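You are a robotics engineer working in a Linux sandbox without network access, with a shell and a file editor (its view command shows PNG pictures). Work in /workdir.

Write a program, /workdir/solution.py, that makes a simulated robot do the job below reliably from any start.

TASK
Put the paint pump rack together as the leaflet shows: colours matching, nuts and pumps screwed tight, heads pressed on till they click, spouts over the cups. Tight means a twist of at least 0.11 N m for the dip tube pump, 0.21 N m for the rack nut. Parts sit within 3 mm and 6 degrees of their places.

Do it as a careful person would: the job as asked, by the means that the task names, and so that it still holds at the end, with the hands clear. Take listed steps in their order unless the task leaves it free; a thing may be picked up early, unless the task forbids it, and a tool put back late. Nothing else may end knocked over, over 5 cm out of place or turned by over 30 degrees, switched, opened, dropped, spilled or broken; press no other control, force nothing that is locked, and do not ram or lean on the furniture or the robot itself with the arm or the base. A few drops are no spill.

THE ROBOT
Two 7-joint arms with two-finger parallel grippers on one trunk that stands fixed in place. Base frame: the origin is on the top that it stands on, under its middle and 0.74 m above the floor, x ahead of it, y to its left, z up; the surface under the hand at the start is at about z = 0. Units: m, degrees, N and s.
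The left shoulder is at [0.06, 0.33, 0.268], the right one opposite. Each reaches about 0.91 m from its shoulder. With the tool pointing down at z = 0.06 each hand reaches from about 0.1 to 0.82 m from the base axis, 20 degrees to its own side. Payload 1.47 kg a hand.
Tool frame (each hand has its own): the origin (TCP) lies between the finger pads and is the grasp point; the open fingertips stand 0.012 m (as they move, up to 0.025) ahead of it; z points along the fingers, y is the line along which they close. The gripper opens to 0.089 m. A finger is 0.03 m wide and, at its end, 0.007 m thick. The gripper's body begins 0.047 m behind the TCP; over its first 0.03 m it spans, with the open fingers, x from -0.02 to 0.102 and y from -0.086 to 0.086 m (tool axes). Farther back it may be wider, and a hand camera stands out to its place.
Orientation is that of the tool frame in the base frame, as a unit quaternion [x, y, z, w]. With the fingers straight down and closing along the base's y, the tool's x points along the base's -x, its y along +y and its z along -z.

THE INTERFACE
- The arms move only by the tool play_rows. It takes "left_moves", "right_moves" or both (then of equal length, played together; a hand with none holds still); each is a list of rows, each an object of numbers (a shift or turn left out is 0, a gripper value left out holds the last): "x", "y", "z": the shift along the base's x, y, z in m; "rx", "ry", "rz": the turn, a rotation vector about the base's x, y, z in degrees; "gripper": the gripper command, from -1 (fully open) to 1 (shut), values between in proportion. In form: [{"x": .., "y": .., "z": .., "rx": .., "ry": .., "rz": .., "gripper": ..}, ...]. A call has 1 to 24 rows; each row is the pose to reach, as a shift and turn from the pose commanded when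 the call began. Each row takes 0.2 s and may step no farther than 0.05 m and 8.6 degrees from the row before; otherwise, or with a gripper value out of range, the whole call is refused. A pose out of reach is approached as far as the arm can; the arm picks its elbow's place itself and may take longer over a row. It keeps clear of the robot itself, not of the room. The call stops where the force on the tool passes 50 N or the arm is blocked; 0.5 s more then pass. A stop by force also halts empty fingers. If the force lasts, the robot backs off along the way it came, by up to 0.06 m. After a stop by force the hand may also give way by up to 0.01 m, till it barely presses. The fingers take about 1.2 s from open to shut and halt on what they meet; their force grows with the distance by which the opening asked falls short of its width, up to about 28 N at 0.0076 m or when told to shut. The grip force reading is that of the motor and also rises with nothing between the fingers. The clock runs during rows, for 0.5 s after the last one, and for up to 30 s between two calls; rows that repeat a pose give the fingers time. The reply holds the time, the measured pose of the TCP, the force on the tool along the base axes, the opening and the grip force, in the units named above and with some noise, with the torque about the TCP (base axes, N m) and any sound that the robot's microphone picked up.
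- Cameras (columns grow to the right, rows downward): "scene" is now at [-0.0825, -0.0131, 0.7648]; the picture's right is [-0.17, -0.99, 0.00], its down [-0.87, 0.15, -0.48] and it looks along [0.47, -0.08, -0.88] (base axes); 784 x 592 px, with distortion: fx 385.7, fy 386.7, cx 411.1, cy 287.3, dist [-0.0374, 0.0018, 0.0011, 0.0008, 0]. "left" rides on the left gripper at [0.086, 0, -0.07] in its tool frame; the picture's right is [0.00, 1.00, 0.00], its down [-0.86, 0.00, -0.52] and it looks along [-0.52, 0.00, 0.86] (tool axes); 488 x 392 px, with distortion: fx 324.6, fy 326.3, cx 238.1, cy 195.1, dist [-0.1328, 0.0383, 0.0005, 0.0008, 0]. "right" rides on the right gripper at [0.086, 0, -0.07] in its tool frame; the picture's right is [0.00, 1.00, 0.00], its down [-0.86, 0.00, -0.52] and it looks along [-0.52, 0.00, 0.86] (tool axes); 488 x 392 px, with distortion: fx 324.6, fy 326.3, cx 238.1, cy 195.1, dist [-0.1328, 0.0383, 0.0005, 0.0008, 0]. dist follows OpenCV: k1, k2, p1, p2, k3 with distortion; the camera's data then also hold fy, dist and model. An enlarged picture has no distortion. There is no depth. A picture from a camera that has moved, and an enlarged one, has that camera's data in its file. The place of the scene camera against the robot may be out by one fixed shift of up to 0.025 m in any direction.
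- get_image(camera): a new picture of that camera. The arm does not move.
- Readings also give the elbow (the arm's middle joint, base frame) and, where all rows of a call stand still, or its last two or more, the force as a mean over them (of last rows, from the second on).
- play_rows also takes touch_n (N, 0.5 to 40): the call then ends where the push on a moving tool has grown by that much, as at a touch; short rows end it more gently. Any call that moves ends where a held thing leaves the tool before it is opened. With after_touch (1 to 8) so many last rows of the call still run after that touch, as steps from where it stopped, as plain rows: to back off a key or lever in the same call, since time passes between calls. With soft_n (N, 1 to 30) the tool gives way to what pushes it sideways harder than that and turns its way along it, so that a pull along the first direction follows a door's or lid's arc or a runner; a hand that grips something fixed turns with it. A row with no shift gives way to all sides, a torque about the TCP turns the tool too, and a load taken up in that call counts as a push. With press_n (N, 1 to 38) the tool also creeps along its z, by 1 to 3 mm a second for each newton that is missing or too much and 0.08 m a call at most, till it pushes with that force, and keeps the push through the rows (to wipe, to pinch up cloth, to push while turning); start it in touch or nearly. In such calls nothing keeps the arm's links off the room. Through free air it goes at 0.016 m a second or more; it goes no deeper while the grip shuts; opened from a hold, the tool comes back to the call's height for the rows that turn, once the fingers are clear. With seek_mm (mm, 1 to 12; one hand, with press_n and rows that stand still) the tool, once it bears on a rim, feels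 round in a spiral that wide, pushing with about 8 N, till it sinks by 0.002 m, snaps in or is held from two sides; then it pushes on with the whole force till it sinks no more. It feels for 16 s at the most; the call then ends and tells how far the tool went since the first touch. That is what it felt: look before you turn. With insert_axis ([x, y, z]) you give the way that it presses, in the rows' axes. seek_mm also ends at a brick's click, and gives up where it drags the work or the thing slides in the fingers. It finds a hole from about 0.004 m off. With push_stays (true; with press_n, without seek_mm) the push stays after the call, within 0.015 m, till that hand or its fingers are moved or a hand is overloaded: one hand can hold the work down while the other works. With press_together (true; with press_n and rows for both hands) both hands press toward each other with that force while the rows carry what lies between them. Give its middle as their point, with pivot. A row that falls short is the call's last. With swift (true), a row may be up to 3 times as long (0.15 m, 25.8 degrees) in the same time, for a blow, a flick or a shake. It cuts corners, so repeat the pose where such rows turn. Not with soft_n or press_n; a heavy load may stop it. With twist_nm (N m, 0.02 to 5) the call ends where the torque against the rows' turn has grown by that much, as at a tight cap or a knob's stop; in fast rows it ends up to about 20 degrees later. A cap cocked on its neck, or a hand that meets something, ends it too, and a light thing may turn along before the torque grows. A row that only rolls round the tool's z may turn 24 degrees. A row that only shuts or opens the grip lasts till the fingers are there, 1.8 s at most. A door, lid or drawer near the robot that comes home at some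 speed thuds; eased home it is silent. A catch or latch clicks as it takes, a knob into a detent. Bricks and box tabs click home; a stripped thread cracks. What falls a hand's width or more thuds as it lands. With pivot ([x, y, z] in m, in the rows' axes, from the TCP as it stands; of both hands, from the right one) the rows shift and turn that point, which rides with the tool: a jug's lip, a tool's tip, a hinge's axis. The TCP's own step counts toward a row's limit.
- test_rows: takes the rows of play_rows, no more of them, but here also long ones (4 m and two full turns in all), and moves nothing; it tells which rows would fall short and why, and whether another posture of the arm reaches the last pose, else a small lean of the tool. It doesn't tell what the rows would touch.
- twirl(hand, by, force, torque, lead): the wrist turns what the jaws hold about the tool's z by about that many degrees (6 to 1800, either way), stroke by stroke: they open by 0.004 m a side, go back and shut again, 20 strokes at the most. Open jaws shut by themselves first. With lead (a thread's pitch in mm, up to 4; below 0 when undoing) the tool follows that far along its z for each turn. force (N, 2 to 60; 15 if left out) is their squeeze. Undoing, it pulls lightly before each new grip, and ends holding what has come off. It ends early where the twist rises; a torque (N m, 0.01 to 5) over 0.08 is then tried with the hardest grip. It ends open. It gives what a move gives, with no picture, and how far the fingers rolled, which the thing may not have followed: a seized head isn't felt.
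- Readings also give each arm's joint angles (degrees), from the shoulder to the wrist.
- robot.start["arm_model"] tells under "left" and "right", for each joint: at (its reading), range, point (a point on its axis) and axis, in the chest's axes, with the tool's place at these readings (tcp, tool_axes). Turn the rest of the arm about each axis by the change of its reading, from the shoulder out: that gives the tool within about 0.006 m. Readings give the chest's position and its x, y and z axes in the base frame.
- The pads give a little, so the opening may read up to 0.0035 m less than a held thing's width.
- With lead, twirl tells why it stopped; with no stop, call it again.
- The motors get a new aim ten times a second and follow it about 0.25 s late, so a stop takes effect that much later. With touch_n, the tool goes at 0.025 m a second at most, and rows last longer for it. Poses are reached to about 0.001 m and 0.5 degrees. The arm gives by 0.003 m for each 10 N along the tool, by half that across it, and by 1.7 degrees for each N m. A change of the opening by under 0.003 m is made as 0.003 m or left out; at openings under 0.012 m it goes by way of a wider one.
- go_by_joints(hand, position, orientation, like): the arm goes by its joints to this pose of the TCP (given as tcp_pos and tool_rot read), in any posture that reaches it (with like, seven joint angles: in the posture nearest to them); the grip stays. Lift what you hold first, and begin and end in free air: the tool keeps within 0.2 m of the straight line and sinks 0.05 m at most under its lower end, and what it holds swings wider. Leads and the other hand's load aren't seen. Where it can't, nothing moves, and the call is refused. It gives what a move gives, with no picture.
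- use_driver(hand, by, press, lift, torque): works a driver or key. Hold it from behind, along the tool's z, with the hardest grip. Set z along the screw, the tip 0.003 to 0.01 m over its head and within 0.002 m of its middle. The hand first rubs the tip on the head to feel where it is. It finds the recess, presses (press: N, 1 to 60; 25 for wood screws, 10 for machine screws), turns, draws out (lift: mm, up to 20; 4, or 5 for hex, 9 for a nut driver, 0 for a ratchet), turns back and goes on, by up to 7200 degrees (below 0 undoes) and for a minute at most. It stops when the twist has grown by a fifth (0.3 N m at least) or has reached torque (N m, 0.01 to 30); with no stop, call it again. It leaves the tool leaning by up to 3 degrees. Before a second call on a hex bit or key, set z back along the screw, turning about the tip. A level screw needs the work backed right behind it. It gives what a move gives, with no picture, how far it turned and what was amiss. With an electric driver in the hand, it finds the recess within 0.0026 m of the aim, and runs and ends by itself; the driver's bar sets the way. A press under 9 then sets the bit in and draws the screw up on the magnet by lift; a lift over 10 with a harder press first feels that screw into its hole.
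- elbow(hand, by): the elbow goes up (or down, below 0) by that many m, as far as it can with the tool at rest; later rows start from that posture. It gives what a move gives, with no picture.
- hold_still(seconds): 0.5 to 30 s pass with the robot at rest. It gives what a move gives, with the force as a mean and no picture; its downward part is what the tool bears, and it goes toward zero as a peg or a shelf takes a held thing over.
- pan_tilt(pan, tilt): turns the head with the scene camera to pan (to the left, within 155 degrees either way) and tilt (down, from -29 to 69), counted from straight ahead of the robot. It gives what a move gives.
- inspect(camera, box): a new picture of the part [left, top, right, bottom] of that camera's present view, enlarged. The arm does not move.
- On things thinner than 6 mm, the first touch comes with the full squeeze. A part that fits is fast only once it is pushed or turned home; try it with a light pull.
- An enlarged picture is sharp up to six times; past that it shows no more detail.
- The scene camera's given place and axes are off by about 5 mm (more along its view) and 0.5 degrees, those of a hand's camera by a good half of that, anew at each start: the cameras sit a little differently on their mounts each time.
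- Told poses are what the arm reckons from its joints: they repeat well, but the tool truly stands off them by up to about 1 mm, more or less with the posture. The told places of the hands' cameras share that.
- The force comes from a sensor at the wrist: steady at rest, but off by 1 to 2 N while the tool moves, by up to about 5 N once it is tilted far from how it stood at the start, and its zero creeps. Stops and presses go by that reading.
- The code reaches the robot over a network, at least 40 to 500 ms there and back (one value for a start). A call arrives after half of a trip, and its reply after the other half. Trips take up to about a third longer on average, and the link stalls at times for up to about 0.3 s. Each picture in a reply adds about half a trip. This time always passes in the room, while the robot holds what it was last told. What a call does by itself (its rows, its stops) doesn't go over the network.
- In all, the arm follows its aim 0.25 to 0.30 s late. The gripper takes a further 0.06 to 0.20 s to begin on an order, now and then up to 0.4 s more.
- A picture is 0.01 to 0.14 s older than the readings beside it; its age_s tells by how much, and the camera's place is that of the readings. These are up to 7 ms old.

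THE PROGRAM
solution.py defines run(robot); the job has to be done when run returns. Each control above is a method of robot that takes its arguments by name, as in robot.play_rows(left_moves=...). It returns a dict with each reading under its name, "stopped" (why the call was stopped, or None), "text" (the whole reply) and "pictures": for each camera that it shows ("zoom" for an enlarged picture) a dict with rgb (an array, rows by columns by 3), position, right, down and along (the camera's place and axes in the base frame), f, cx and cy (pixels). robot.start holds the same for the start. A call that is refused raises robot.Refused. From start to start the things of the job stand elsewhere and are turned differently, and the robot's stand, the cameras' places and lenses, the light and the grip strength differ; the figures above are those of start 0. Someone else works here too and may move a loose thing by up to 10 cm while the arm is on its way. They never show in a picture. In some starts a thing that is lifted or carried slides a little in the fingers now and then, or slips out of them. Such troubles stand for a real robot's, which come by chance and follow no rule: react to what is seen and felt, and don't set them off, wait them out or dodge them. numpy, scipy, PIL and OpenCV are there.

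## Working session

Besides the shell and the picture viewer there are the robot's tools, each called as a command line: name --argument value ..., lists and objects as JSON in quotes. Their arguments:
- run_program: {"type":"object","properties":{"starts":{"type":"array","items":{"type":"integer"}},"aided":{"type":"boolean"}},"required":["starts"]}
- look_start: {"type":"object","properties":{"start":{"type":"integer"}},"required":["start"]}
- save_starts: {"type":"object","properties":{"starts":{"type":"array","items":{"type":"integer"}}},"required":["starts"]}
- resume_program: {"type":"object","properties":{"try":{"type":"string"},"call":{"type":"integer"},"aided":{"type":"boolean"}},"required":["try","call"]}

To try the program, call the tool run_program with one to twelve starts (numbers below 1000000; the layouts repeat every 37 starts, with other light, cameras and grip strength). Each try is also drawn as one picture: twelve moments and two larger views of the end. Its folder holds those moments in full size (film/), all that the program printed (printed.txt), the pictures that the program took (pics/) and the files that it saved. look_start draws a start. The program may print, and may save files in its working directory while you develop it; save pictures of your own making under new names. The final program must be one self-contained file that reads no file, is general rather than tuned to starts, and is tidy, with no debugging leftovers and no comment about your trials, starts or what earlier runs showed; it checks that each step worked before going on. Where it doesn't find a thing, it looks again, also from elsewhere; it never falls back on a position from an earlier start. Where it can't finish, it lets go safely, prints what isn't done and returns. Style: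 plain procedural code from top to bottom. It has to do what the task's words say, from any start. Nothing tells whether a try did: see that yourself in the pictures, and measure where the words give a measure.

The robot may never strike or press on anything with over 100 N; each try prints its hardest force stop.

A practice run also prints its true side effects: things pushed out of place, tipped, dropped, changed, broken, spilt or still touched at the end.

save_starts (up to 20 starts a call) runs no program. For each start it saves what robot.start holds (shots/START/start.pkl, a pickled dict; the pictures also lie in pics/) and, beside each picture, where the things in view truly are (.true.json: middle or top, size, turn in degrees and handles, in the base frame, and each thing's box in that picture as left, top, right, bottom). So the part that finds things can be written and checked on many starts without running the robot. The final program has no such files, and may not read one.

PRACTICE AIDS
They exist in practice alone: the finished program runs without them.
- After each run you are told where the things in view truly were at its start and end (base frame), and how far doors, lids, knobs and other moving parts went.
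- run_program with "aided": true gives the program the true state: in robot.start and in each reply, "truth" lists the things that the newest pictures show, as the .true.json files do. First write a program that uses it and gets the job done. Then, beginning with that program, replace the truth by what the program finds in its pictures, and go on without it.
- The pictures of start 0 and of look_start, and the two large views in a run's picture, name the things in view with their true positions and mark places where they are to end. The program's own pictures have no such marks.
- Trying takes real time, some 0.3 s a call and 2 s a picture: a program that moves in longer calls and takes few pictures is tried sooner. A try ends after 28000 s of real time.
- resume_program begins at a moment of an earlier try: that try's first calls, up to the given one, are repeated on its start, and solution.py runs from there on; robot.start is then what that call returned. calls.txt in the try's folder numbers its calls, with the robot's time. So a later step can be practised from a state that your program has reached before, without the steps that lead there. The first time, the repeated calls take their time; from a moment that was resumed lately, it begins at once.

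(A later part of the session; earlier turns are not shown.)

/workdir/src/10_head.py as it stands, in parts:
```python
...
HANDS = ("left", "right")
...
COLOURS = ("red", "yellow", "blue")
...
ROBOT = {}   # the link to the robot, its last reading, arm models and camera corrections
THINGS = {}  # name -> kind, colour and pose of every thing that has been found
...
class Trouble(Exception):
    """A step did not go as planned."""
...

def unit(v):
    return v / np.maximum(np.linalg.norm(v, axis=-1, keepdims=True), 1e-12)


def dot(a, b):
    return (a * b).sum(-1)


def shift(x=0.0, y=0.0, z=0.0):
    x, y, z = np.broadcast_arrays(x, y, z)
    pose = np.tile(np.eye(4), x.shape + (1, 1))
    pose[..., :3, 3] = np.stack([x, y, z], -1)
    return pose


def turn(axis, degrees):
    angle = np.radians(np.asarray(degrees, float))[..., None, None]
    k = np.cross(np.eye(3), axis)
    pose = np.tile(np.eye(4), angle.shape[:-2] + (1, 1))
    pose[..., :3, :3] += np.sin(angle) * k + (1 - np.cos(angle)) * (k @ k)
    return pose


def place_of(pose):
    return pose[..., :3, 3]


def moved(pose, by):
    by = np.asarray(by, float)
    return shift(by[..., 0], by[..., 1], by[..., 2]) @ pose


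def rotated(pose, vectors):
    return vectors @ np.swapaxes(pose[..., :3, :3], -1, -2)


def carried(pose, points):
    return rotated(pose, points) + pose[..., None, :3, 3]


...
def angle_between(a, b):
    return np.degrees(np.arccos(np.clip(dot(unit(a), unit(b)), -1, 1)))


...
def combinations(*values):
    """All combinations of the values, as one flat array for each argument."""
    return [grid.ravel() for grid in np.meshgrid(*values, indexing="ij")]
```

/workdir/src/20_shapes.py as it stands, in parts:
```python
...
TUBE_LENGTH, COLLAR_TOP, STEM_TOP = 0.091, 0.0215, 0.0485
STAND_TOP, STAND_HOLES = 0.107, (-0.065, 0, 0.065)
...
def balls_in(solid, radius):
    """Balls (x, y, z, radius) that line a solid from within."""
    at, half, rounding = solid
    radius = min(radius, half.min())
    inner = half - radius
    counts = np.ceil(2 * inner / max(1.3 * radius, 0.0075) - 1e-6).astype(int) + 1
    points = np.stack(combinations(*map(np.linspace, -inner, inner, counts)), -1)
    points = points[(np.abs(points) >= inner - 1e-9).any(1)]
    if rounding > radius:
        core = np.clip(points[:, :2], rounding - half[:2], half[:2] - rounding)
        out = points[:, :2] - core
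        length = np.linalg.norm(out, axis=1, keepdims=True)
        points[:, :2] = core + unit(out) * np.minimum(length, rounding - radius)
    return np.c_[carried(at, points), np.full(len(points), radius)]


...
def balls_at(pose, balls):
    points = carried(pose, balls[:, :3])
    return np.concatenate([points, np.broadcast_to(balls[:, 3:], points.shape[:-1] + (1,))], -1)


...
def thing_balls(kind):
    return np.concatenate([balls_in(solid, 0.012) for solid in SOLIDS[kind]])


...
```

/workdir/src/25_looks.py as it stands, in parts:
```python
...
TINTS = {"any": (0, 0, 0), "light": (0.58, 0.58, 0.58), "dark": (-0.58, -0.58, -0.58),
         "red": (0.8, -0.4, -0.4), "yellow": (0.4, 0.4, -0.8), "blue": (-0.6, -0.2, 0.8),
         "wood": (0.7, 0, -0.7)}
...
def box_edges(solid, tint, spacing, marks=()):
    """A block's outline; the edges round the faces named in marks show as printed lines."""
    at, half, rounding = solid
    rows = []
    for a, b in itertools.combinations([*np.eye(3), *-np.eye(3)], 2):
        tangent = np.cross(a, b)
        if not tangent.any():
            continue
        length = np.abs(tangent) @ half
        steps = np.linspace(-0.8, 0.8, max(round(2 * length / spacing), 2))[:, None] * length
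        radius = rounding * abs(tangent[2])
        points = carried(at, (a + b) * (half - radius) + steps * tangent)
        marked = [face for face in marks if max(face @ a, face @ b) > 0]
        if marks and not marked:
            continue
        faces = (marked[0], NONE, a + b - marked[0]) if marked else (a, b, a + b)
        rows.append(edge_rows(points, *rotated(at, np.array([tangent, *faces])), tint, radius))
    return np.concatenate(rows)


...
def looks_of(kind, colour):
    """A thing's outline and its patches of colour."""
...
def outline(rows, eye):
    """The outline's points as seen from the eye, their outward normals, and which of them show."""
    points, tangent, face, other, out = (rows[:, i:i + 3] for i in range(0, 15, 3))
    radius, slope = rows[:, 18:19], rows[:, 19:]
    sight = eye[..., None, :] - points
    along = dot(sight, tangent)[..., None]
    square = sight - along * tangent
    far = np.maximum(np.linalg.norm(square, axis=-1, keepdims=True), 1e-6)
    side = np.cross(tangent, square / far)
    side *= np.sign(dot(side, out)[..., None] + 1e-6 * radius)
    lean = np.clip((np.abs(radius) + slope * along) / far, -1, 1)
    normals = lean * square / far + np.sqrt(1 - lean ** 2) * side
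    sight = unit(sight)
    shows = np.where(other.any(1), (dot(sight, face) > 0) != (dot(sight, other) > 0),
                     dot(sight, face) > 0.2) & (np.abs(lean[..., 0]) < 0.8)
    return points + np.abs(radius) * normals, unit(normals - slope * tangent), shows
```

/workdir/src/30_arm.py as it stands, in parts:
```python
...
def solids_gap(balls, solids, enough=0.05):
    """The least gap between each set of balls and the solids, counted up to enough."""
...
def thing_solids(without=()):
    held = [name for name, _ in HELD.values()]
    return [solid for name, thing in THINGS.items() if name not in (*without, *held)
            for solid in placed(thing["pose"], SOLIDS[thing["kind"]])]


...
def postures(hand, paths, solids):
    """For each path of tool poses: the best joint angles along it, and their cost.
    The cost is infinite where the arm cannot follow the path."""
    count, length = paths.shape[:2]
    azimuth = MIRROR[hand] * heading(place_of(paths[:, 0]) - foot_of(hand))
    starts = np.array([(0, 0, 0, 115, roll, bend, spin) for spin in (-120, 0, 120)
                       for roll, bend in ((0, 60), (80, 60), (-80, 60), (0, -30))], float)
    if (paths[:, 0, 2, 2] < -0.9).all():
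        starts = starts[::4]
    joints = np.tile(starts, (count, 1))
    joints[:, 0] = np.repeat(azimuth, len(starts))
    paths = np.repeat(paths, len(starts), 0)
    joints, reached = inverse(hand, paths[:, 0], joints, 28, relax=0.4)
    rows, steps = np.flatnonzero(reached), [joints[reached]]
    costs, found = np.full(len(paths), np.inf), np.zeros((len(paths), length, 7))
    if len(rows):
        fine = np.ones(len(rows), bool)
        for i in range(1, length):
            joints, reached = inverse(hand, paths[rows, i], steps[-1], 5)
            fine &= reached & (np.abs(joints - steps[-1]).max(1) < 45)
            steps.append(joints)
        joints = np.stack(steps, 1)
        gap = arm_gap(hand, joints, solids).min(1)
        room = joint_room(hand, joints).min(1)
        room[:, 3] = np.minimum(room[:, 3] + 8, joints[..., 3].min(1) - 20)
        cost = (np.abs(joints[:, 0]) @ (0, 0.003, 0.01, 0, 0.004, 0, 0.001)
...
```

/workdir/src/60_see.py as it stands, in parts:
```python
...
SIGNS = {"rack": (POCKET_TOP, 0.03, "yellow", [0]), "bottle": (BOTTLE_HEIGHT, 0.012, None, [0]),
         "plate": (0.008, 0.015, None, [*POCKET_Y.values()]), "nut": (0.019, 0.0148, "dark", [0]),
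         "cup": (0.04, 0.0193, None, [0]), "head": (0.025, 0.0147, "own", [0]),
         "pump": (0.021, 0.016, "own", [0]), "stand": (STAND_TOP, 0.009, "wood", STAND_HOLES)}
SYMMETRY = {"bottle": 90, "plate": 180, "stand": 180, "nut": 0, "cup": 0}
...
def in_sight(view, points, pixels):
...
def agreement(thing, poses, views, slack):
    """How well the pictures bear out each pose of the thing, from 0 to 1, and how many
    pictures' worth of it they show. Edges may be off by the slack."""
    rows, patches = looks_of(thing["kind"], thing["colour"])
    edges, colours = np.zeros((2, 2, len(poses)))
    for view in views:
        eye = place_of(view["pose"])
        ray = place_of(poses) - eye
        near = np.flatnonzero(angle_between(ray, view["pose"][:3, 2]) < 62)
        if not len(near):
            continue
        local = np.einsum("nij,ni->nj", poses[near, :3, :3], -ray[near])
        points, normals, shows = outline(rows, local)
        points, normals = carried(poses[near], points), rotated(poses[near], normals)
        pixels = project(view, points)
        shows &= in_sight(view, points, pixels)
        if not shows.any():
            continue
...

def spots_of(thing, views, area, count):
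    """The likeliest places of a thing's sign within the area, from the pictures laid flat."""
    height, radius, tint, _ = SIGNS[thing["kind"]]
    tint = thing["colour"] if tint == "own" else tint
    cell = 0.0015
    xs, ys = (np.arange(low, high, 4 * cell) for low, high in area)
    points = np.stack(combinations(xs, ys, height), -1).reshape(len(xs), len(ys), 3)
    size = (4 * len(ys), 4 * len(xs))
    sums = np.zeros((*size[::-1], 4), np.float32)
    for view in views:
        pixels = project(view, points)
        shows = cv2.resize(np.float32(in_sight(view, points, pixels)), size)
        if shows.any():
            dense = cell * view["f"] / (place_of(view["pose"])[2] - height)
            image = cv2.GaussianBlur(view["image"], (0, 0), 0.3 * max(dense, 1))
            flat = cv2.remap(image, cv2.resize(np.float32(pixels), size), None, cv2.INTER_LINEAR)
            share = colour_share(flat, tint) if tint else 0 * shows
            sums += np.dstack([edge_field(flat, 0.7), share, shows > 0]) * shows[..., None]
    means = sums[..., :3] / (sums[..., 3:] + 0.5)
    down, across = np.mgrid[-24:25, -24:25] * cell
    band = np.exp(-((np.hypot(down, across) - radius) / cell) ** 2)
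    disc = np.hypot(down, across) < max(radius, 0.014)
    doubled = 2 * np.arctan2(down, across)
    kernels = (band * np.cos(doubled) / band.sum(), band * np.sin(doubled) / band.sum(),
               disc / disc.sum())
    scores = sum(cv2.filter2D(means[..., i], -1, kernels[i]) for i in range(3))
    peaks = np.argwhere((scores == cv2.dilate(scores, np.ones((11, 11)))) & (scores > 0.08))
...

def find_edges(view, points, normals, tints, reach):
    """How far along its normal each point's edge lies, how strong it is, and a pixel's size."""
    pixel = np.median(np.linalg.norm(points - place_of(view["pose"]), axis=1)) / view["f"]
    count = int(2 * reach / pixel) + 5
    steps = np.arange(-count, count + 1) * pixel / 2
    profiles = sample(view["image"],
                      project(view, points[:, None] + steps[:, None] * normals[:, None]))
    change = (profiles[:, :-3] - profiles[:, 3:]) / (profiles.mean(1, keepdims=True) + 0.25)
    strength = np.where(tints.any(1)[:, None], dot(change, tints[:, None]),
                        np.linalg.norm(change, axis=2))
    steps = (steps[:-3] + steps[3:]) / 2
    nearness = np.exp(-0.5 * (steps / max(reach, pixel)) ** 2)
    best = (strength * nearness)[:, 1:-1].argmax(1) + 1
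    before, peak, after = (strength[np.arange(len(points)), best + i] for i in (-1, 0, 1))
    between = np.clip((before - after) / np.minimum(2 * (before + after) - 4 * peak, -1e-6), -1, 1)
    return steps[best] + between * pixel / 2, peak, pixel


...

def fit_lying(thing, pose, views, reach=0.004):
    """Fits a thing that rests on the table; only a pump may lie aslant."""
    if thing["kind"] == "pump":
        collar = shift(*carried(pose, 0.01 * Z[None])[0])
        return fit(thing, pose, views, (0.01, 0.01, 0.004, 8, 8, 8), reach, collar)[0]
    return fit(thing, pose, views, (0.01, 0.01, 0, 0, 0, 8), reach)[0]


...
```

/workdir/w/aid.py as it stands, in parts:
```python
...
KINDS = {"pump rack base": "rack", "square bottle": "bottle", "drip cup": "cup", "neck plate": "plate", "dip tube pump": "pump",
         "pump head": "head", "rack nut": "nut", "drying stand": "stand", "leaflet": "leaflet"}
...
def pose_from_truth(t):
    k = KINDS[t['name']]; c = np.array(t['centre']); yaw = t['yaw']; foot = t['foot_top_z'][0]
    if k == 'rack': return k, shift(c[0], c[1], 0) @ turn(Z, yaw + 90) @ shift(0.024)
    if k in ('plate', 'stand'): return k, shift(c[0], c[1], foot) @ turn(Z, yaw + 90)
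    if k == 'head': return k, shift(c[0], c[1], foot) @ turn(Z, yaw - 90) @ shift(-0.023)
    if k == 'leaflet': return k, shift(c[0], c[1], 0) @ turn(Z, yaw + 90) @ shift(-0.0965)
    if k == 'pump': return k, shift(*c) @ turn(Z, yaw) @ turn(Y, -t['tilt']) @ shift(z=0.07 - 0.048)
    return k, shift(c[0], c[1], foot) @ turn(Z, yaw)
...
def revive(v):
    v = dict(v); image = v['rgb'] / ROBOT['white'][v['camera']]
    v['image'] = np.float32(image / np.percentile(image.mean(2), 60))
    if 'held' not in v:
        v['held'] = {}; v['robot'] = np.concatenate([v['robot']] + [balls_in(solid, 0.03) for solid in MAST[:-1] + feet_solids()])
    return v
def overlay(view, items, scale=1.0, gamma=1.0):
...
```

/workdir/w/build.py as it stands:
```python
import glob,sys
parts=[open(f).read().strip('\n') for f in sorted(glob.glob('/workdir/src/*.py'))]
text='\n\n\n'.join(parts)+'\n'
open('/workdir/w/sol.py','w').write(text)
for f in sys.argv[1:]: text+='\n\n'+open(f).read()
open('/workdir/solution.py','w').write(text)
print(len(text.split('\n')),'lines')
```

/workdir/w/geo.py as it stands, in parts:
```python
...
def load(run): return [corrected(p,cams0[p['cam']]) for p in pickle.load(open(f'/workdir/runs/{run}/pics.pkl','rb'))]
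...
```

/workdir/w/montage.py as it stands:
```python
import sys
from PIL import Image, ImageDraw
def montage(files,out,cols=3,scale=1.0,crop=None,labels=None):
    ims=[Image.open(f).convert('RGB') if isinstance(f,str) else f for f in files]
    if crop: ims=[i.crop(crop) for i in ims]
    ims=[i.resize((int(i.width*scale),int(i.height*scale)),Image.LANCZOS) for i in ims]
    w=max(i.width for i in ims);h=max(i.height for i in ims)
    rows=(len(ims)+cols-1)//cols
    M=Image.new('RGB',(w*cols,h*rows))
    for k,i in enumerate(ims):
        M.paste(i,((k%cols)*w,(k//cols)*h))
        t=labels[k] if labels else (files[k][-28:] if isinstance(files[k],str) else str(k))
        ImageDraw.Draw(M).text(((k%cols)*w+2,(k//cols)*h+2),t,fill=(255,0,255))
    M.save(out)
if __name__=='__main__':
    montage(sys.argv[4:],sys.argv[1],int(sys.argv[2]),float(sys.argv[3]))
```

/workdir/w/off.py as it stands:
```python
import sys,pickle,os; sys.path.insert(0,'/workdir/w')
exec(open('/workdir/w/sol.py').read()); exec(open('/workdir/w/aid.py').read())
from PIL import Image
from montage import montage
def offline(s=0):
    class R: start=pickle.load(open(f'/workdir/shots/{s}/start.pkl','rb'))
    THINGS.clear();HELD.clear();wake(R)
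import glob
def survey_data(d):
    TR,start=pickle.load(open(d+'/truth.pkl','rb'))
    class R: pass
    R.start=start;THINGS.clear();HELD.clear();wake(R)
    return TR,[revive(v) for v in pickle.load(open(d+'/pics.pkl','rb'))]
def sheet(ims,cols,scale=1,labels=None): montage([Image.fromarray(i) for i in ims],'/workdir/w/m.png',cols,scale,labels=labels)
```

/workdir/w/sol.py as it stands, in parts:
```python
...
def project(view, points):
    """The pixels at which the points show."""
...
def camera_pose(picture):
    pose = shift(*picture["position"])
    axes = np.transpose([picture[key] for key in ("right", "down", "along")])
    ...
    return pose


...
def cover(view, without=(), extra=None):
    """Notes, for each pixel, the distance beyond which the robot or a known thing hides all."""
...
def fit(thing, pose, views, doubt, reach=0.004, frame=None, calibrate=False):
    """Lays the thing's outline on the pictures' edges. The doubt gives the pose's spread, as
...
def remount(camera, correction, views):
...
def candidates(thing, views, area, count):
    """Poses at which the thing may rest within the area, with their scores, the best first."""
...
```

```bash
cd /workdir; cat > src/70_find.py <<'E'
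# ---------------------------------------------------------------- finding things

SURE = 0.3  # the least agreement at which a thing counts as seen
WANTED = {"leaflet": ("leaflet", None), "stand": ("stand", None),
          **{f"{colour} bottle": ("bottle", colour) for colour in COLOURS},
          "plate": ("plate", None),
          **{f"{colour} head": ("head", colour) for colour in COLOURS},
          **{f"{colour} pump": ("pump", colour) for colour in COLOURS},
          **{f"nut {i}": ("nut", None) for i in (1, 2)},
          **{f"cup {i}": ("cup", None) for i in (1, 2, 3)}}


def around(point, reach):
    return [(middle - reach, middle + reach) for middle in point[:2]]


def table_area():
    y = place_of(THINGS["rack"]["pose"])[1]
    return (-0.03, 0.75), (y - 0.7, y + 0.7)


def in_stand(pose):
    return "stand" in THINGS and pose[2, 2] > 0.9 and place_of(pose)[2] > STAND_TOP - 0.01


def has_room(name, kind, pose):
    """Whether a thing can be there without lying inside another one."""
    others = thing_solids((name, "stand") if kind == "pump" and in_stand(pose) else (name,))
    return kind == "leaflet" or solids_gap(balls_at(pose, thing_balls(kind)), others) > -0.006


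def search(name, thing, views, area, count=10):
    """Notes where the pictures show the thing within the area, and tells whether they do."""
    for view in views:
        cover(view, (name,))
    for score, pose in candidates(thing, views, area, count):
        if score > SURE and has_room(name, thing["kind"], pose):
            THINGS[name] = dict(thing, pose=pose, score=score)
            return True
    return False


def calibrate(views):
    """Corrects the cameras' places till all of them agree on the rack."""
    rough = THINGS["rack"]["pose"]
    close = [view for view in views if view["camera"] in HANDS]
    if not search("rack", THINGS["rack"], close, around(place_of(rough), 0.07), 3):
        raise Trouble("the hands' cameras do not see the rack")
    rack, told = THINGS["rack"], camera_pose(ROBOT["link"].start["pictures"]["scene"])
    error = (place_of(rack["pose"]) - place_of(rough)) @ told[:3, :3]
    remount("scene", shift(*error), views)
    for reach in (0.008, 0.003):
        for view in views:
            cover(view)
        rack["pose"], _ = fit(rack, rack["pose"], views, (0.01, 0.01, 0, 0, 0, 3), reach,
                              calibrate=True)


def search_table(views):
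    """Looks for all that is still missing, and tells what has not been found."""
    for name, (kind, colour) in WANTED.items():
        if name not in THINGS:
            search(name, {"kind": kind, "colour": colour}, views, table_area())
    return [name for name in WANTED if name not in THINGS]
E
python3 w/build.py; cat > w/t1.py <<'E'
from off import *
def check(d,show=False):
    TR,V=survey_data(d);t=time.time()
    assert search('rack',dict(kind='rack',colour=None),V[:1],((0.1,0.7),(-0.55,0.55)))
    calibrate([v for v in V if v['tag']=='rack']+V[1:2])
    for v in V: v['pose']=v['told']@ROBOT['mounts'][v['camera']]
    t1=time.time()-t
    miss=search_table(V[1:])
    out=[]
    for n,th in THINGS.items():
        p=th['pose'];k=th['kind']
        ts=[pose_from_truth(t)[1] for t in TR if KINDS[t['name']]==k]
        mid=lambda q:(q@shift(z=-0.0215 if k=='pump' else 0))[:3,3]
        e=min([np.linalg.norm(mid(p)-mid(q)) for q in ts]+[1])*1e3
        out.append(f"{n[0]+n.split()[-1][:4]} {th['score']:.2f}/{e:.0f}" if e<999 else f"{n[:4]} {th['score']:.2f}")
    return d[-8:],round(t1),round(time.time()-t),'MISS',miss,' '.join(out),{c:(place_of(m)*1e3).round(1).tolist() for c,m in ROBOT['mounts'].items()},(V,dict(THINGS),dict(ROBOT['mounts']),TR)
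if __name__=='__main__':
    from multiprocessing import Pool
    ds=sorted(glob.glob('/workdir/runs/01[45]_*'))
    if len(sys.argv)>1: ds=[d for d in ds if d.split('start')[1] in sys.argv[1:]]
    for d,r in zip(ds,Pool(2).imap(check,ds)):
        print(*r[:-1]);V,T,M,TR=r[-1];pickle.dump(([ {k:x for k,x in v.items() if k not in('image','hides')} for v in V],T,M),open(d+'/found.pkl','wb'))
E
OMP_NUM_THREADS=1 python3 w/t1.py
```

```text
1127 lines
_start21 1 67 MISS [] rrack 0.66/2 lleaf 0.92/2 sstan 0.57/1 rbott 0.70/2 ybott 0.70/3 bbott 0.72/2 pplat 0.68/1 rhead 0.82/1 yhead 0.84/1 bhead 0.78/1 rpump 0.75/2 ypump 0.68/2 bpump 0.73/2 n1 0.76/1 n2 0.76/2 c1 0.59/0 c2 0.55/0 c3 0.54/1 {'left': [-3.0, -3.8, 2.0], 'right': [0.7, -0.8, 1.9], 'scene': [11.1, 14.5, 10.3]}
4_start3 1 68 MISS ['yellow pump'] rrack 0.72/1 lleaf 0.84/0 stan 0.52 rbott 0.51/2 ybott 0.57/3 bbott 0.58/3 pplat 0.72/1 rhead 0.81/1 yhead 0.78/2 bhead 0.82/1 rpump 0.68/3 bpump 0.54/2 n1 0.72/0 n2 0.71/1 c1 0.64/2 c2 0.62/1 c3 0.58/2 {'left': [0.5, -2.7, 0.7], 'right': [0.3, -1.1, 5.8], 'scene': [12.5, 15.4, 10.2]}
_start33 1 68 MISS ['nut 2'] rrack 0.68/1 lleaf 0.87/1 stan 0.54 rbott 0.67/2 ybott 0.72/1 bbott 0.60/1 pplat 0.61/1 rhead 0.82/2 yhead 0.83/2 bhead 0.85/2 rpump 0.65/3 ypump 0.55/1 bpump 0.62/2 n1 0.80/1 c1 0.67/1 c2 0.65/1 c3 0.64/1 {'left': [0.9, -2.1, 1.3], 'right': [-0.7, -1.2, 0.0], 'scene': [-4.1, 4.0, 21.5]}
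start116 1 68 MISS [] rrack 0.72/1 leaf 0.89 stan 0.51 rbott 0.65/1 ybott 0.73/1 bbott 0.67/1 pplat 0.70/1 rhead 0.71/1 yhead 0.83/1 bhead 0.82/1 rpump 0.79/3 ypump 0.72/2 bpump 0.72/2 n1 0.72/0 n2 0.70/2 c1 0.71/2 c2 0.61/1 c3 0.56/1 {'left': [-0.8, -1.7, 0.7], 'right': [3.5, 0.5, 6.2], 'scene': [-0.9, 28.0, 2.6]}
start156 1 67 MISS ['yellow bottle'] rrack 0.73/1 leaf 0.90 stan 0.58 rbott 0.70/1 bbott 0.66/2 pplat 0.79/1 rhead 0.81/0 yhead 0.81/1 bhead 0.80/0 rpump 0.70/4 ypump 0.71/2 bpump 0.78/2 n1 0.82/1 n2 0.79/1 c1 0.63/0 c2 0.60/0 c3 0.59/2 {'left': [1.4, -0.9, 1.6], 'right': [1.6, -4.2, 3.5], 'scene': [-11.0, 8.5, 18.1]}
start201 1 68 MISS ['nut 2'] rrack 0.74/1 leaf 0.86 stan 0.54 rbott 0.41/4 ybott 0.66/1 bbott 0.64/1 pplat 0.66/0 rhead 0.77/1 yhead 0.79/1 bhead 0.75/1 rpump 0.70/3 ypump 0.59/3 bpump 0.69/2 n1 0.70/2 c1 0.71/2 c2 0.64/1 c3 0.60/1 {'left': [-2.3, -2.7, 3.7], 'right': [5.4, -1.1, -1.4], 'scene': [-7.5, 25.1, 2.0]}
start246 1 67 MISS [] rrack 0.61/2 leaf 0.91 stan 0.60 rbott 0.58/1 ybott 0.74/1 bbott 0.63/1 pplat 0.60/1 rhead 0.77/1 yhead 0.76/1 bhead 0.80/1 rpump 0.69/3 ypump 0.62/2 bpump 0.66/4 n1 0.80/1 n2 0.75/1 c1 0.68/1 c2 0.65/1 c3 0.63/3 {'left': [-3.7, -0.3, 3.6], 'right': [1.9, -1.2, 2.9], 'scene': [-7.7, 18.8, 10.5]}
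start287 1 70 MISS [] rrack 0.81/2 leaf 0.89 stan 0.47 rbott 0.67/1 ybott 0.71/2 bbott 0.65/2 pplat 0.72/1 rhead 0.77/1 yhead 0.73/1 bhead 0.78/1 rpump 0.64/2 ypump 0.73/4 bpump 0.71/4 n1 0.75/1 n2 0.71/2 c1 0.66/2 c2 0.63/3 c3 0.62/1 {'left': [0.3, -0.9, 2.1], 'right': [1.4, -0.6, -2.0], 'scene': [6.9, 12.6, -1.0]}
start325 1 69 MISS [] rrack 0.76/1 leaf 0.85 stan 0.51 rbott 0.66/1 ybott 0.72/1 bbott 0.64/1 pplat 0.67/1 rhead 0.77/2 yhead 0.77/0 bhead 0.80/1 rpump 0.68/2 ypump 0.55/2 bpump 0.75/3 n1 0.79/2 n2 0.69/1 c1 0.68/1 c2 0.63/1 c3 0.61/0 {'left': [-1.2, -2.0, -3.2], 'right': [3.9, -3.3, 2.3], 'scene': [-10.2, 20.6, 15.9]}
start364 1 68 MISS [] rrack 0.72/1 lleaf 0.91/1 stan 0.56 rbott 0.58/2 ybott 0.64/1 bbott 0.65/2 pplat 0.62/1 rhead 0.81/2 yhead 0.80/1 bhead 0.80/0 rpump 0.71/4 ypump 0.72/2 bpump 0.72/3 n1 0.70/2 n2 0.68/2 c1 0.59/1 c2 0.55/1 c3 0.54/1 {'left': [-0.6, -1.8, -4.0], 'right': [-0.3, -1.5, -1.0], 'scene': [-7.5, 14.2, 17.0]}
_start38 1 76 MISS ['nut 2'] rrack 0.58/2 lleaf 0.89/1 sstan 0.57/0 rbott 0.71/1 ybott 0.60/1 bbott 0.66/1 pplat 0.64/2 rhead 0.80/1 yhead 0.82/1 bhead 0.77/1 rpump 0.69/3 ypump 0.60/3 bpump 0.75/3 n1 0.73/3 c1 0.66/1 c2 0.53/2 c3 0.52/2 {'left': [-1.6, -3.6, -0.3], 'right': [1.2, 0.5, 3.8], 'scene': [2.9, 21.6, 10.8]}
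_start78 1 74 MISS [] rrack 0.67/1 leaf 0.90 stan 0.51 rbott 0.58/0 ybott 0.64/1 bbott 0.64/0 pplat 0.73/1 rhead 0.68/2 yhead 0.74/1 bhead 0.81/1 rpump 0.79/5 ypump 0.69/5 bpump 0.73/2 n1 0.83/2 n2 0.74/3 c1 0.71/1 c2 0.65/1 c3 0.64/1 {'left': [-1.6, -3.4, 2.6], 'right': [1.1, -1.9, 7.4], 'scene': [8.3, 12.5, 10.8]}
```

```bash
cd /workdir; cat >> w/off.py <<'E'
def found(d):
    TR,_=survey_data(d);V,T,M=pickle.load(open(d+'/found.pkl','rb'));THINGS.update(T);ROBOT['mounts'].update(M)
    return TR,[revive(v) for v in V]
def crops(V,P,items,size=.09,px=150,limit=8):
    out=[]
    for v in V:
        uv=project(v,np.array([P]))[0];H,W=v['rgb'].shape[:2]
        if not(0<uv[0]<W and 0<uv[1]<H) or (P-place_of(v['pose']))@v['pose'][:3,2]<0: continue
        s=px/(size*v['f']/np.linalg.norm(P-place_of(v['pose'])));I=overlay(v,items,s)
        out.append(cv2.getRectSubPix(I,(px,px),tuple(map(float,(uv+.5)*s-.5))))
    return (out+[np.zeros((px,px,3),np.uint8)]*limit)[:limit]
E
cat > w/t2.py <<'E'
from off import *
ims=[]
for d,name in(('014_start3','yellow pump'),('014_start33','nut 2'),('015_start156','yellow bottle'),('015_start201','nut 2'),('015_start38','nut 2')):
    TR,V=found('/workdir/runs/'+d);k,c=WANTED[name];th=dict(kind=k,colour=c)
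    ts=[t for t in TR if KINDS[t['name']]==k]
    t=max(ts,key=lambda t:min(np.linalg.norm(place_of(x['pose'])[:2]-t['centre'][:2]) for x in THINGS.values() if x['kind']==k))
    P=np.array(t['centre'])
    for v in V: cover(v)
    cs=candidates(th,V[1:],around(P,.06),5)
    print(d,P,[(round(s,2),place_of(p).round(3),has_room(name,k,p)) for s,p in cs[:3]])
    ims+=crops(V[1:],P,[(th,cs[0][1])] if cs else [],.16 if k!='nut' else .08,160,9)
sheet(ims,9)
import cProfile,pstats
del THINGS['red pump']
cProfile.run("search('red pump',dict(kind='pump',colour='red'),V[1:],table_area())",'/tmp/prof');pstats.Stats('/tmp/prof').sort_stats('cumtime').print_stats(14)
E
OMP_NUM_THREADS=1 python3 w/t2.py | grep -v '^$' | cut -c1-230
```

```text
014_start3 [ 0.412 -0.306  0.082] [(np.float64(0.13), array([ 0.393, -0.345,  0.02 ]), np.False_), (np.float64(0.13), array([ 0.47 , -0.334,  0.025]), np.True_), (np.float64(0.12), array([ 0.477, -0.321,  0.021]), np.False_)]
014_start33 [0.106 0.076 0.01 ] [(np.float64(0.79), array([ 0.106,  0.075, -0.   ]), np.True_), (np.float64(0.11), array([0.044, 0.014, 0.   ]), np.True_), (np.float64(0.0), array([0.161, 0.104, 0.   ]), np.True_)]
015_start156 [0.616 0.354 0.061] [(np.float64(0.62), array([ 0.614,  0.354, -0.   ]), np.True_), (np.float64(0.09), array([0.591, 0.374, 0.   ]), np.True_), (np.float64(0.06), array([0.579, 0.329, 0.   ]), np.True_)]
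015_start201 [0.204 0.045 0.01 ] [(np.float64(0.73), array([ 0.206,  0.045, -0.   ]), np.True_), (np.float64(0.09), array([0.248, 0.041, 0.   ]), np.False_), (np.float64(0.08), array([0.227, 0.032, 0.   ]), np.False_)]
015_start38 [ 0.109 -0.077  0.01 ] [(np.float64(0.73), array([ 0.111, -0.076, -0.   ]), np.True_), (np.float64(0.02), array([ 0.087, -0.049,  0.   ]), np.True_), (np.float64(0.01), array([ 0.069, -0.052,  0.   ]), np.True_)]
Fri Jan  1 11:47:53 2027    /tmp/prof
         224792 function calls (224782 primitive calls) in 11.547 seconds
   Ordered by: cumulative time
   List reduced from 249 to 14 due to restriction <14>
   ncalls  tottime  percall  cumtime  percall filename:lineno(function)
        1    0.000    0.000   11.546   11.546 {built-in method builtins.exec}
        1    0.000    0.000   11.546   11.546 <string>:1(<module>)
        1    0.000    0.000   11.546   11.546 <string>:1094(search)
        1    0.001    0.001   11.400   11.400 <string>:1037(candidates)
        2    0.964    0.482   10.803    5.402 <string>:878(agreement)
      153    1.595    0.010    6.000    0.039 <string>:344(outline)
     3137    3.729    0.001    3.729    0.001 {method 'reduce' of 'numpy.ufunc' objects}
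      906    0.703    0.001    2.386    0.003 <string>:37(dot)
     1156    0.001    0.000    1.717    0.001 {method 'sum' of 'numpy.ndarray' objects}
      512    0.307    0.001    1.606    0.003 <string>:33(unit)
      202    0.455    0.002    1.426    0.007 <string>:869(in_sight)
      326    1.140    0.003    1.199    0.004 <string>:690(project)
```

View /workdir/w/m.png

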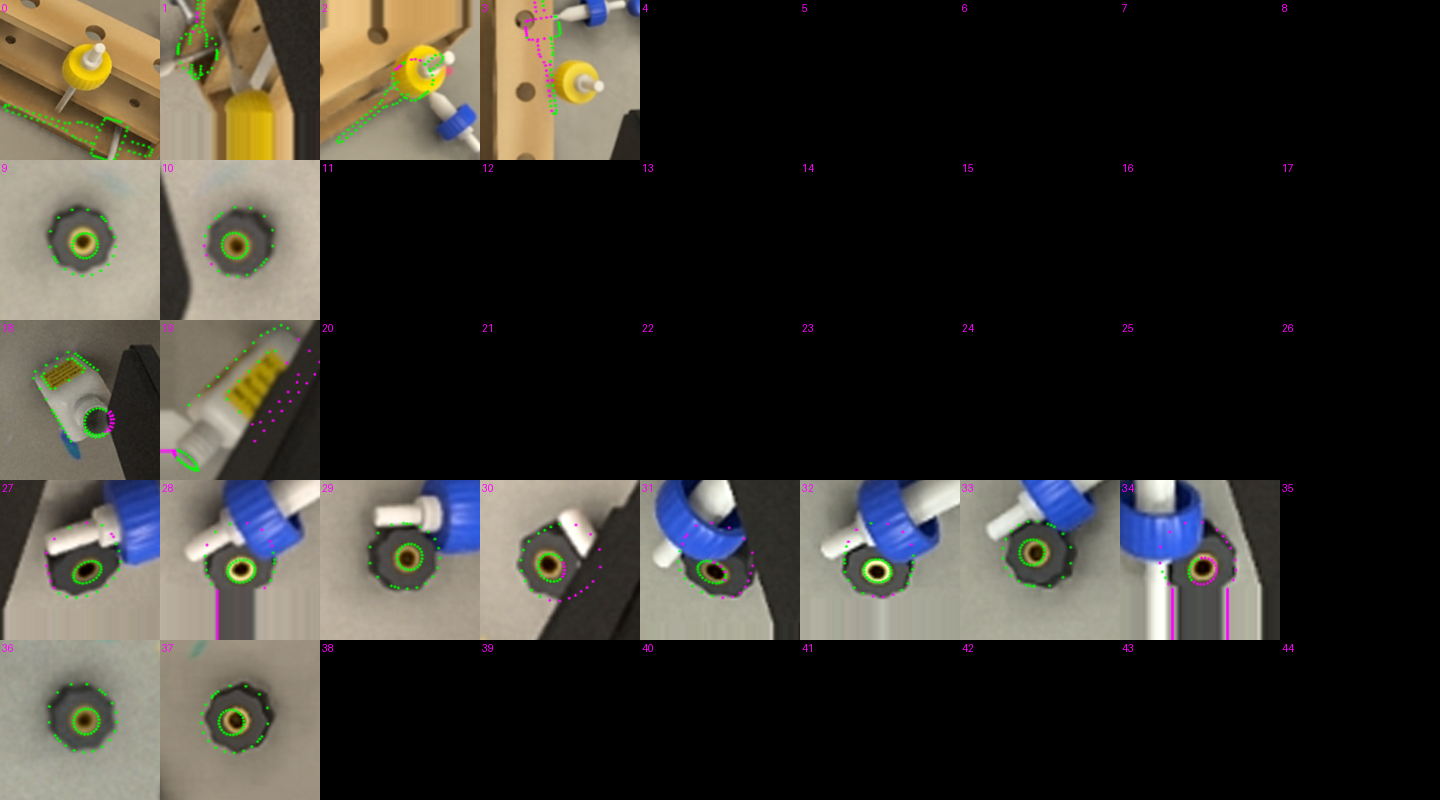

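```bash
cd /workdir; python3 - <<'E'
def sub(f,old,new):
    s=open('/workdir/src/'+f).read(); assert old in s,(f,old); open('/workdir/src/'+f,'w').write(s.replace(old,new))
def between(f,a,b,new):
    s=open('/workdir/src/'+f).read(); i=s.index(a); j=s.index(b,i) if b else len(s); open('/workdir/src/'+f,'w').write(s[:i]+new+s[j:])
open('/workdir/w/ed.py','w').write('''def sub(f,old,new):
    s=open('/workdir/src/'+f).read(); assert old in s,(f,old); open('/workdir/src/'+f,'w').write(s.replace(old,new))
def between(f,a,b,new):
    s=open('/workdir/src/'+f).read(); i=s.index(a); j=s.index(b,i+1) if b else len(s); open('/workdir/src/'+f,'w').write(s[:i]+new+s[j:])
''')
between('10_head.py','def unit','def shift','''def dot(a, b):
    return np.einsum("...i,...i", a, b)


def length(v):
    return np.sqrt(dot(v, v))


def unit(v):
    return v / np.maximum(length(v), 1e-12)[..., None]


''')
sub('20_shapes.py','''        length = np.linalg.norm(out, axis=1, keepdims=True)
        points[:, :2] = core + unit(out) * np.minimum(length, rounding - radius)''','''        points[:, :2] = core + unit(out) * np.minimum(length(out), rounding - radius)[:, None]''')
sub('25_looks.py','''        length = np.abs(tangent) @ half
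        steps = np.linspace(-0.8, 0.8, max(round(2 * length / spacing), 2))[:, None] * length''','''        span = np.abs(tangent) @ half
        steps = np.linspace(-0.8, 0.8, max(round(2 * span / spacing), 2))[:, None] * span''')
sub('25_looks.py','np.maximum(np.linalg.norm(square, axis=-1, keepdims=True), 1e-6)','np.maximum(length(square), 1e-6)[..., None]')
sub('30_arm.py','count, length = paths.shape[:2]','count, stages = paths.shape[:2]')
sub('30_arm.py','(len(paths), length, 7)','(len(paths), stages, 7)')
sub('30_arm.py','range(1, length)','range(1, stages)')
import re,glob
for f in glob.glob('/workdir/src/*.py'):
    s=open(f).read()
    s=re.sub(r'np\.linalg\.norm\((.*?), axis=(-1|1|2)\)',r'length(\1)',s); s=s.replace('np.linalg.norm(','length(')
    open(f,'w').write(s)
sub('60_see.py','''    edges, colours = np.zeros''','''    rows = rows[::3] if slack > 0.001 else rows
    edges, colours = np.zeros''')
sub('60_see.py','''        near = np.flatnonzero(angle_between(ray, view["pose"][:3, 2]) < 62)
''','''        corner = np.degrees(np.arctan(np.hypot(*view["image"].shape[:2]) / 2 / view["f"]))
        margin = np.degrees(length(rows[:, :3]).max() / length(ray))
        near = np.flatnonzero(angle_between(ray, view["pose"][:3, 2]) < corner + margin)
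''')
between('60_see.py','def spots_of','    cell = 0.0015','''def spots_of(thing, views, area, height, count):
    """The likeliest places of a thing's sign within the area, from the pictures laid flat."""
    _, radius, tint, _ = SIGNS[thing["kind"]]
    tint = thing["colour"] if tint == "own" else tint
''')
between('60_see.py','    means = sums','def find_edges','''    means = sums[..., :3] / (sums[..., 3:] + 0.3)
    down, across = np.mgrid[-28:29, -28:29] * cell
    out, doubled = np.hypot(down, across), 2 * np.arctan2(down, across)
    band = np.exp(-((out - radius) / cell) ** 2)
    disc, surround = out < max(radius, 0.014), np.abs(out - 0.034) < 0.006
    kernels = (band * np.cos(doubled) / band.sum(), band * np.sin(doubled) / band.sum(),
               disc / disc.sum() - (tint == "dark") * surround / surround.sum())
    scores = sum(cv2.filter2D(means[..., i], -1, kernels[i]) for i in range(3))
    peaks = np.argwhere((scores == cv2.dilate(scores, np.ones((11, 11)))) & (scores > 0.08))
    peaks = peaks[np.argsort(-scores[tuple(peaks.T)])[:count]]
    return np.c_[(peaks - 1.5) * cell + (xs[0], ys[0]), np.zeros(len(peaks))]


def stances(kind, height):
    """The poses that a thing may have about the place of its sign."""
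    if kind != "pump":
        step = {"rack": 3, "plate": 1.5, "stand": 3}.get(kind, 6)
        yaw, y = combinations(np.arange(0, SYMMETRY.get(kind, 360) + 0.1, step), SIGNS[kind][3])
        return turn(Z, yaw) @ shift(y=y)
    lying = height < 0.03
    steepest = np.degrees(np.arccos(min(height / (TUBE_LENGTH + 0.01), 1)))
    tilts = (82, 90) if lying else steepest + np.array([0, 8, 16, 26])
    x, y, yaw, tilt = combinations(*[(-0.004, 0, 0.004)] * 2, range(0, 360, 6 if lying else 12),
                                   tilts)
    return shift(x, y, height) @ turn(Z, yaw) @ turn(Y, tilt) @ shift(z=-0.01)


''')
between('60_see.py','def fit_lying',None,'''def fit_resting(thing, pose, views, reach=0.004):
    """Fits a thing that is at rest; only a pump may lie aslant."""
    if thing["kind"] == "pump":
        collar = shift(*place_of(pose @ shift(z=0.01)))
        height = 0.004 if place_of(collar)[2] < 0.03 else 0.01
        return fit(thing, pose, views, (0.01, 0.01, height, 8, 8, 8), reach, collar)[0]
    return fit(thing, pose, views, (0.01, 0.01, 0, 0, 0, 8), reach)[0]


def candidates(thing, views, area, height=None):
    """Poses at which the thing may rest within the area, with their scores, the best first."""
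    kind = thing["kind"]
    if kind == "leaflet":
        x, y, yaw = combinations(np.arange(0.06, 0.3, 0.01), np.arange(-0.2, 0.2, 0.01),
                                 range(-12, 13, 3))
        groups = [moved(shift(x, y) @ turn(Z, yaw), place_of(THINGS["rack"]["pose"]))]
        slack = 0.005
    else:
        height = height or SIGNS[kind][0]
        count = 6 if kind in ("pump", "head", "rack") else 16
        groups = [moved(stances(kind, height), spot)
                  for spot in spots_of(thing, views, area, height, count)]
        slack = 0.002
    if not groups:
        return []
    scores = agreement(thing, np.concatenate(groups), views, slack)[0].reshape(len(groups), -1)
    poses = np.array([fit_resting(thing, groups[i][scores[i].argmax()], views, 2.5 * slack)
                      for i in np.argsort(-scores.max(1))[:5]])
    scores, _ = agreement(thing, poses, views, 0.0006)
    return [(scores[i], poses[i]) for i in np.argsort(-scores)]
''')
between('70_find.py','def in_stand','def calibrate','''def neighbours(name, kind, pose):
    """The solids round a thing; an upright pump may stick in the stand."""
    return thing_solids((name, "stand") if kind == "pump" and pose[2, 2] > 0.9 else (name,))


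def search(name, thing, views, area):
    """Notes where the pictures show the thing within the area, and tells whether they do."""
    kind = thing["kind"]
    for view in views:
        cover(view, (name,))
    for height in (None, 0.12, 0.105, 0.09, 0.07, 0.045) if kind == "pump" else (None,):
        for score, pose in candidates(thing, views, area, height):
            gap = solids_gap(balls_at(pose, thing_balls(kind)), neighbours(name, kind, pose))
            if score > SURE and (gap > -0.006 or kind == "leaflet"):
                THINGS[name] = dict(thing, pose=pose, score=score)
                return True
    return False


''')
sub('70_find.py','around(place_of(rough), 0.07), 3)','around(place_of(rough), 0.07))')
E
sed -i 's/calibrate(\[v for v in V if v\[.tag.\]==.rack.\]+V\[1:2\])/calibrate(V[1:])/' w/t1.py
python3 w/build.py; OMP_NUM_THREADS=1 python3 w/t1.py | sed 's/{.*//'
cat > w/bias.py <<'E'
from off import *
import collections
def bias(th,pose,V,acc,reach=0.0015):
    rows,_=looks_of(th['kind'],th['colour'])
    for v in V:
        p,n,sh=outline(rows,(place_of(v['pose'])-place_of(pose))@pose[:3,:3]);p=carried(pose,p);n=rotated(pose,n);sh&=in_sight(v,p,project(v,p))
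        if sh.sum()<6: continue
        o,g,px=find_edges(v,p[sh],n[sh],rows[sh,15:18],reach)
        for r,a,b in zip(rows[sh],o,g):
            tint=[k for k,x in TINTS.items() if np.allclose(x,r[15:18])][0]; tint='col' if tint in COLOURS else tint
            key=(th['kind'],tint,'r%.1f'%(abs(r[18])*1e3) if r[18] and not r[19] else 'cone' if r[18] else 'vert' if abs(r[5])>.9 else 'z%.1f'%(r[2]*1e3))
            acc[key].append((a,b))
def report(acc):
    for k in sorted(acc):
        a=np.array(acc[k]);ok=a[:,1]>.06
        print(*k,len(a),'ok%.2f'%ok.mean(),'%.2f'%(np.median(a[ok,0])*1e3),'iqr%.2f'%(np.subtract(*np.percentile(a[ok,0],[75,25]))*1e3),end=' | ')
if __name__=='__main__':
    acc=collections.defaultdict(list)
    for d in sorted(glob.glob('/workdir/runs/01[45]_*')):
        TR,V=found(d)
        for v in V: cover(v)
        for n,th in THINGS.items():
            if th['kind'] not in('leaflet',): bias(th,th['pose'],V[1:],acc,.002)
    report(acc)
E
python3 w/bias.py
```

```text
1133 lines
_start21 1 28 MISS [] rrack 0.68/2 lleaf 0.92/2 sstan 0.57/1 rbott 0.71/1 ybott 0.70/3 bbott 0.73/2 pplat 0.70/1 rhead 0.81/1 yhead 0.84/1 bhead 0.78/1 rpump 0.75/2 ypump 0.68/3 bpump 0.74/2 n1 0.77/2 n2 0.75/1 c1 0.60/0 c2 0.58/1 c3 0.57/0 
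4_start3 1 30 MISS [] rrack 0.76/1 lleaf 0.86/0 stan 0.52 rbott 0.49/1 ybott 0.67/2 bbott 0.60/2 pplat 0.76/1 rhead 0.81/1 yhead 0.82/2 bhead 0.79/1 rpump 0.77/4 ypump 0.46/3 bpump 0.62/2 n1 0.76/2 n2 0.72/1 c1 0.64/2 c2 0.64/2 c3 0.61/2 
_start33 1 30 MISS [] rrack 0.67/1 lleaf 0.89/1 stan 0.54 rbott 0.69/2 ybott 0.72/1 bbott 0.61/1 pplat 0.61/0 rhead 0.80/1 yhead 0.83/1 bhead 0.84/1 rpump 0.67/2 ypump 0.57/2 bpump 0.64/2 n1 0.83/1 n2 0.79/1 c1 0.67/1 c2 0.63/1 c3 0.62/1 
start116 1 28 MISS [] rrack 0.71/1 leaf 0.89 stan 0.51 rbott 0.67/1 ybott 0.72/1 bbott 0.68/1 pplat 0.71/1 rhead 0.74/1 yhead 0.83/1 bhead 0.81/0 rpump 0.79/3 ypump 0.72/2 bpump 0.73/3 n1 0.73/0 n2 0.71/2 c1 0.72/2 c2 0.62/1 c3 0.56/1 
start156 1 37 MISS ['yellow bottle'] rrack 0.73/1 leaf 0.91 stan 0.60 rbott 0.70/1 bbott 0.68/1 pplat 0.78/1 rhead 0.82/0 yhead 0.81/1 bhead 0.83/0 rpump 0.33/9 ypump 0.75/2 bpump 0.78/2 n1 0.84/1 n2 0.78/1 c1 0.65/1 c2 0.60/0 c3 0.59/1 
start201 1 28 MISS ['red bottle'] rrack 0.75/1 leaf 0.87 stan 0.55 ybott 0.67/1 bbott 0.69/1 pplat 0.68/0 rhead 0.78/1 yhead 0.79/1 bhead 0.75/1 rpump 0.71/3 ypump 0.56/3 bpump 0.68/2 n1 0.76/2 n2 0.71/1 c1 0.71/1 c2 0.65/1 c3 0.63/0 
start246 1 28 MISS [] rrack 0.67/2 leaf 0.91 stan 0.61 rbott 0.62/1 ybott 0.75/0 bbott 0.67/1 pplat 0.60/1 rhead 0.79/0 yhead 0.76/1 bhead 0.79/0 rpump 0.75/4 ypump 0.63/2 bpump 0.67/4 n1 0.81/0 n2 0.79/1 c1 0.68/1 c2 0.65/1 c3 0.58/1 
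start287 1 28 MISS [] rrack 0.79/2 leaf 0.90 stan 0.50 rbott 0.71/1 ybott 0.73/1 bbott 0.67/2 pplat 0.75/1 rhead 0.80/1 yhead 0.74/1 bhead 0.79/1 rpump 0.68/5 ypump 0.73/3 bpump 0.71/3 n1 0.76/1 n2 0.76/1 c1 0.65/2 c2 0.64/1 c3 0.61/1 
start325 1 28 MISS [] rrack 0.76/1 leaf 0.91 stan 0.50 rbott 0.71/1 ybott 0.72/1 bbott 0.68/1 pplat 0.71/1 rhead 0.81/2 yhead 0.79/0 bhead 0.80/0 rpump 0.71/2 ypump 0.64/3 bpump 0.78/3 n1 0.83/1 n2 0.78/1 c1 0.73/1 c2 0.67/1 c3 0.65/1 
start364 1 28 MISS [] rrack 0.73/1 lleaf 0.91/1 stan 0.58 rbott 0.61/1 ybott 0.65/1 bbott 0.66/1 pplat 0.64/1 rhead 0.81/2 yhead 0.79/1 bhead 0.80/1 rpump 0.74/5 ypump 0.71/2 bpump 0.74/2 n1 0.75/1 n2 0.70/2 c1 0.62/1 c2 0.59/1 c3 0.55/1 
_start38 1 28 MISS [] rrack 0.64/1 lleaf 0.90/1 sstan 0.57/0 rbott 0.71/1 ybott 0.62/1 bbott 0.65/1 pplat 0.65/2 rhead 0.79/1 yhead 0.80/2 bhead 0.77/1 rpump 0.70/3 ypump 0.64/3 bpump 0.76/3 n1 0.78/2 n2 0.75/2 c1 0.65/1 c2 0.54/2 c3 0.53/2 
_start78 1 28 MISS [] rrack 0.69/1 leaf 0.91 stan 0.49 rbott 0.59/0 ybott 0.70/1 bbott 0.69/1 pplat 0.74/1 rhead 0.66/1 yhead 0.72/1 bhead 0.79/1 rpump 0.77/5 ypump 0.70/3 bpump 0.72/3 n1 0.79/1 n2 0.69/3 c1 0.72/0 c2 0.70/1 c3 0.67/1 
bottle any r5.0 2006 ok0.99 -1.24 iqr1.19 | bottle any z0.0 1186 ok0.97 -0.62 iqr1.49 | bottle col vert 1749 ok1.00 -0.23 iqr0.87 | bottle col z22.0 596 ok0.99 0.26 iqr1.13 | bottle col z78.0 444 ok1.00 -0.57 iqr0.95 | bottle dark z122.0 2224 ok1.00 -0.02 iqr1.93 | bottle light z122.0 1158 ok0.93 -0.49 iqr1.33 | cup any cone 1219 ok0.97 0.09 iqr1.40 | cup any z0.0 946 ok0.95 0.69 iqr1.64 | cup dark z40.0 3569 ok0.97 -0.94 iqr2.25 | cup light z40.0 1795 ok0.97 -0.28 iqr1.26 | head col r12.9 579 ok0.98 -0.13 iqr1.50 | head col r3.9 2449 ok0.99 -0.18 iqr1.70 | head col z0.0 1120 ok0.98 0.56 iqr1.34 | head col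 z25.2 1755 ok0.98 -0.99 iqr1.18 | nut col z20.0 2796 ok1.00 0.20 iqr1.56 | nut dark r15.2 698 ok1.00 0.03 iqr1.38 | nut dark z19.0 1154 ok1.00 -0.90 iqr1.45 | nut dark z6.5 684 ok0.99 0.34 iqr1.55 | plate any vert 157 ok1.00 -0.17 iqr1.14 | plate any z0.0 2817 ok1.00 -1.40 iqr1.80 | plate any z8.0 12971 ok0.97 -0.20 iqr2.06 | pump col r19.0 2236 ok0.99 -0.26 iqr1.05 | pump col z0.0 1336 ok0.95 -0.45 iqr0.96 | pump col z20.5 1382 ok0.92 -0.82 iqr1.01 | pump light cone 729 ok0.98 -0.11 iqr1.00 | pump light r2.7 3442 ok0.98 -0.20 iqr1.11 | pump light r4.5 1524 ok0.98 -0.18 iqr1.08 | pump light r8.0 1465 ok0.93 -0.06 iqr1.05 | pump light z-91.0 328 ok0.93 -0.18 iqr1.33 | pump light z48.2 562 ok0.98 -0.17 iqr1.07 | rack any r8.0 2477 ok0.99 -0.24 iqr1.01 | rack col vert 1494 ok1.00 -0.23 iqr1.02 | rack col z34.6 5105 ok1.00 -0.05 iqr1.58 | rack dark vert 465 ok0.99 -0.43 iqr1.12 | rack dark z0.0 1888 ok1.00 -0.20 iqr0.93 | rack dark z13.8 3498 ok0.99 0.24 iqr0.90 | rack light z22.0 4115 ok1.00 0.09 iqr0.77 | stand any z107.0 2444 ok0.99 0.33 iqr2.36 | stand wood vert 309 ok0.65 -1.36 iqr1.16 | stand wood z0.0 942 ok0.96 -0.30 iqr1.09 | stand wood z12.0 440 ok0.87 -1.22 iqr1.44 | 
```

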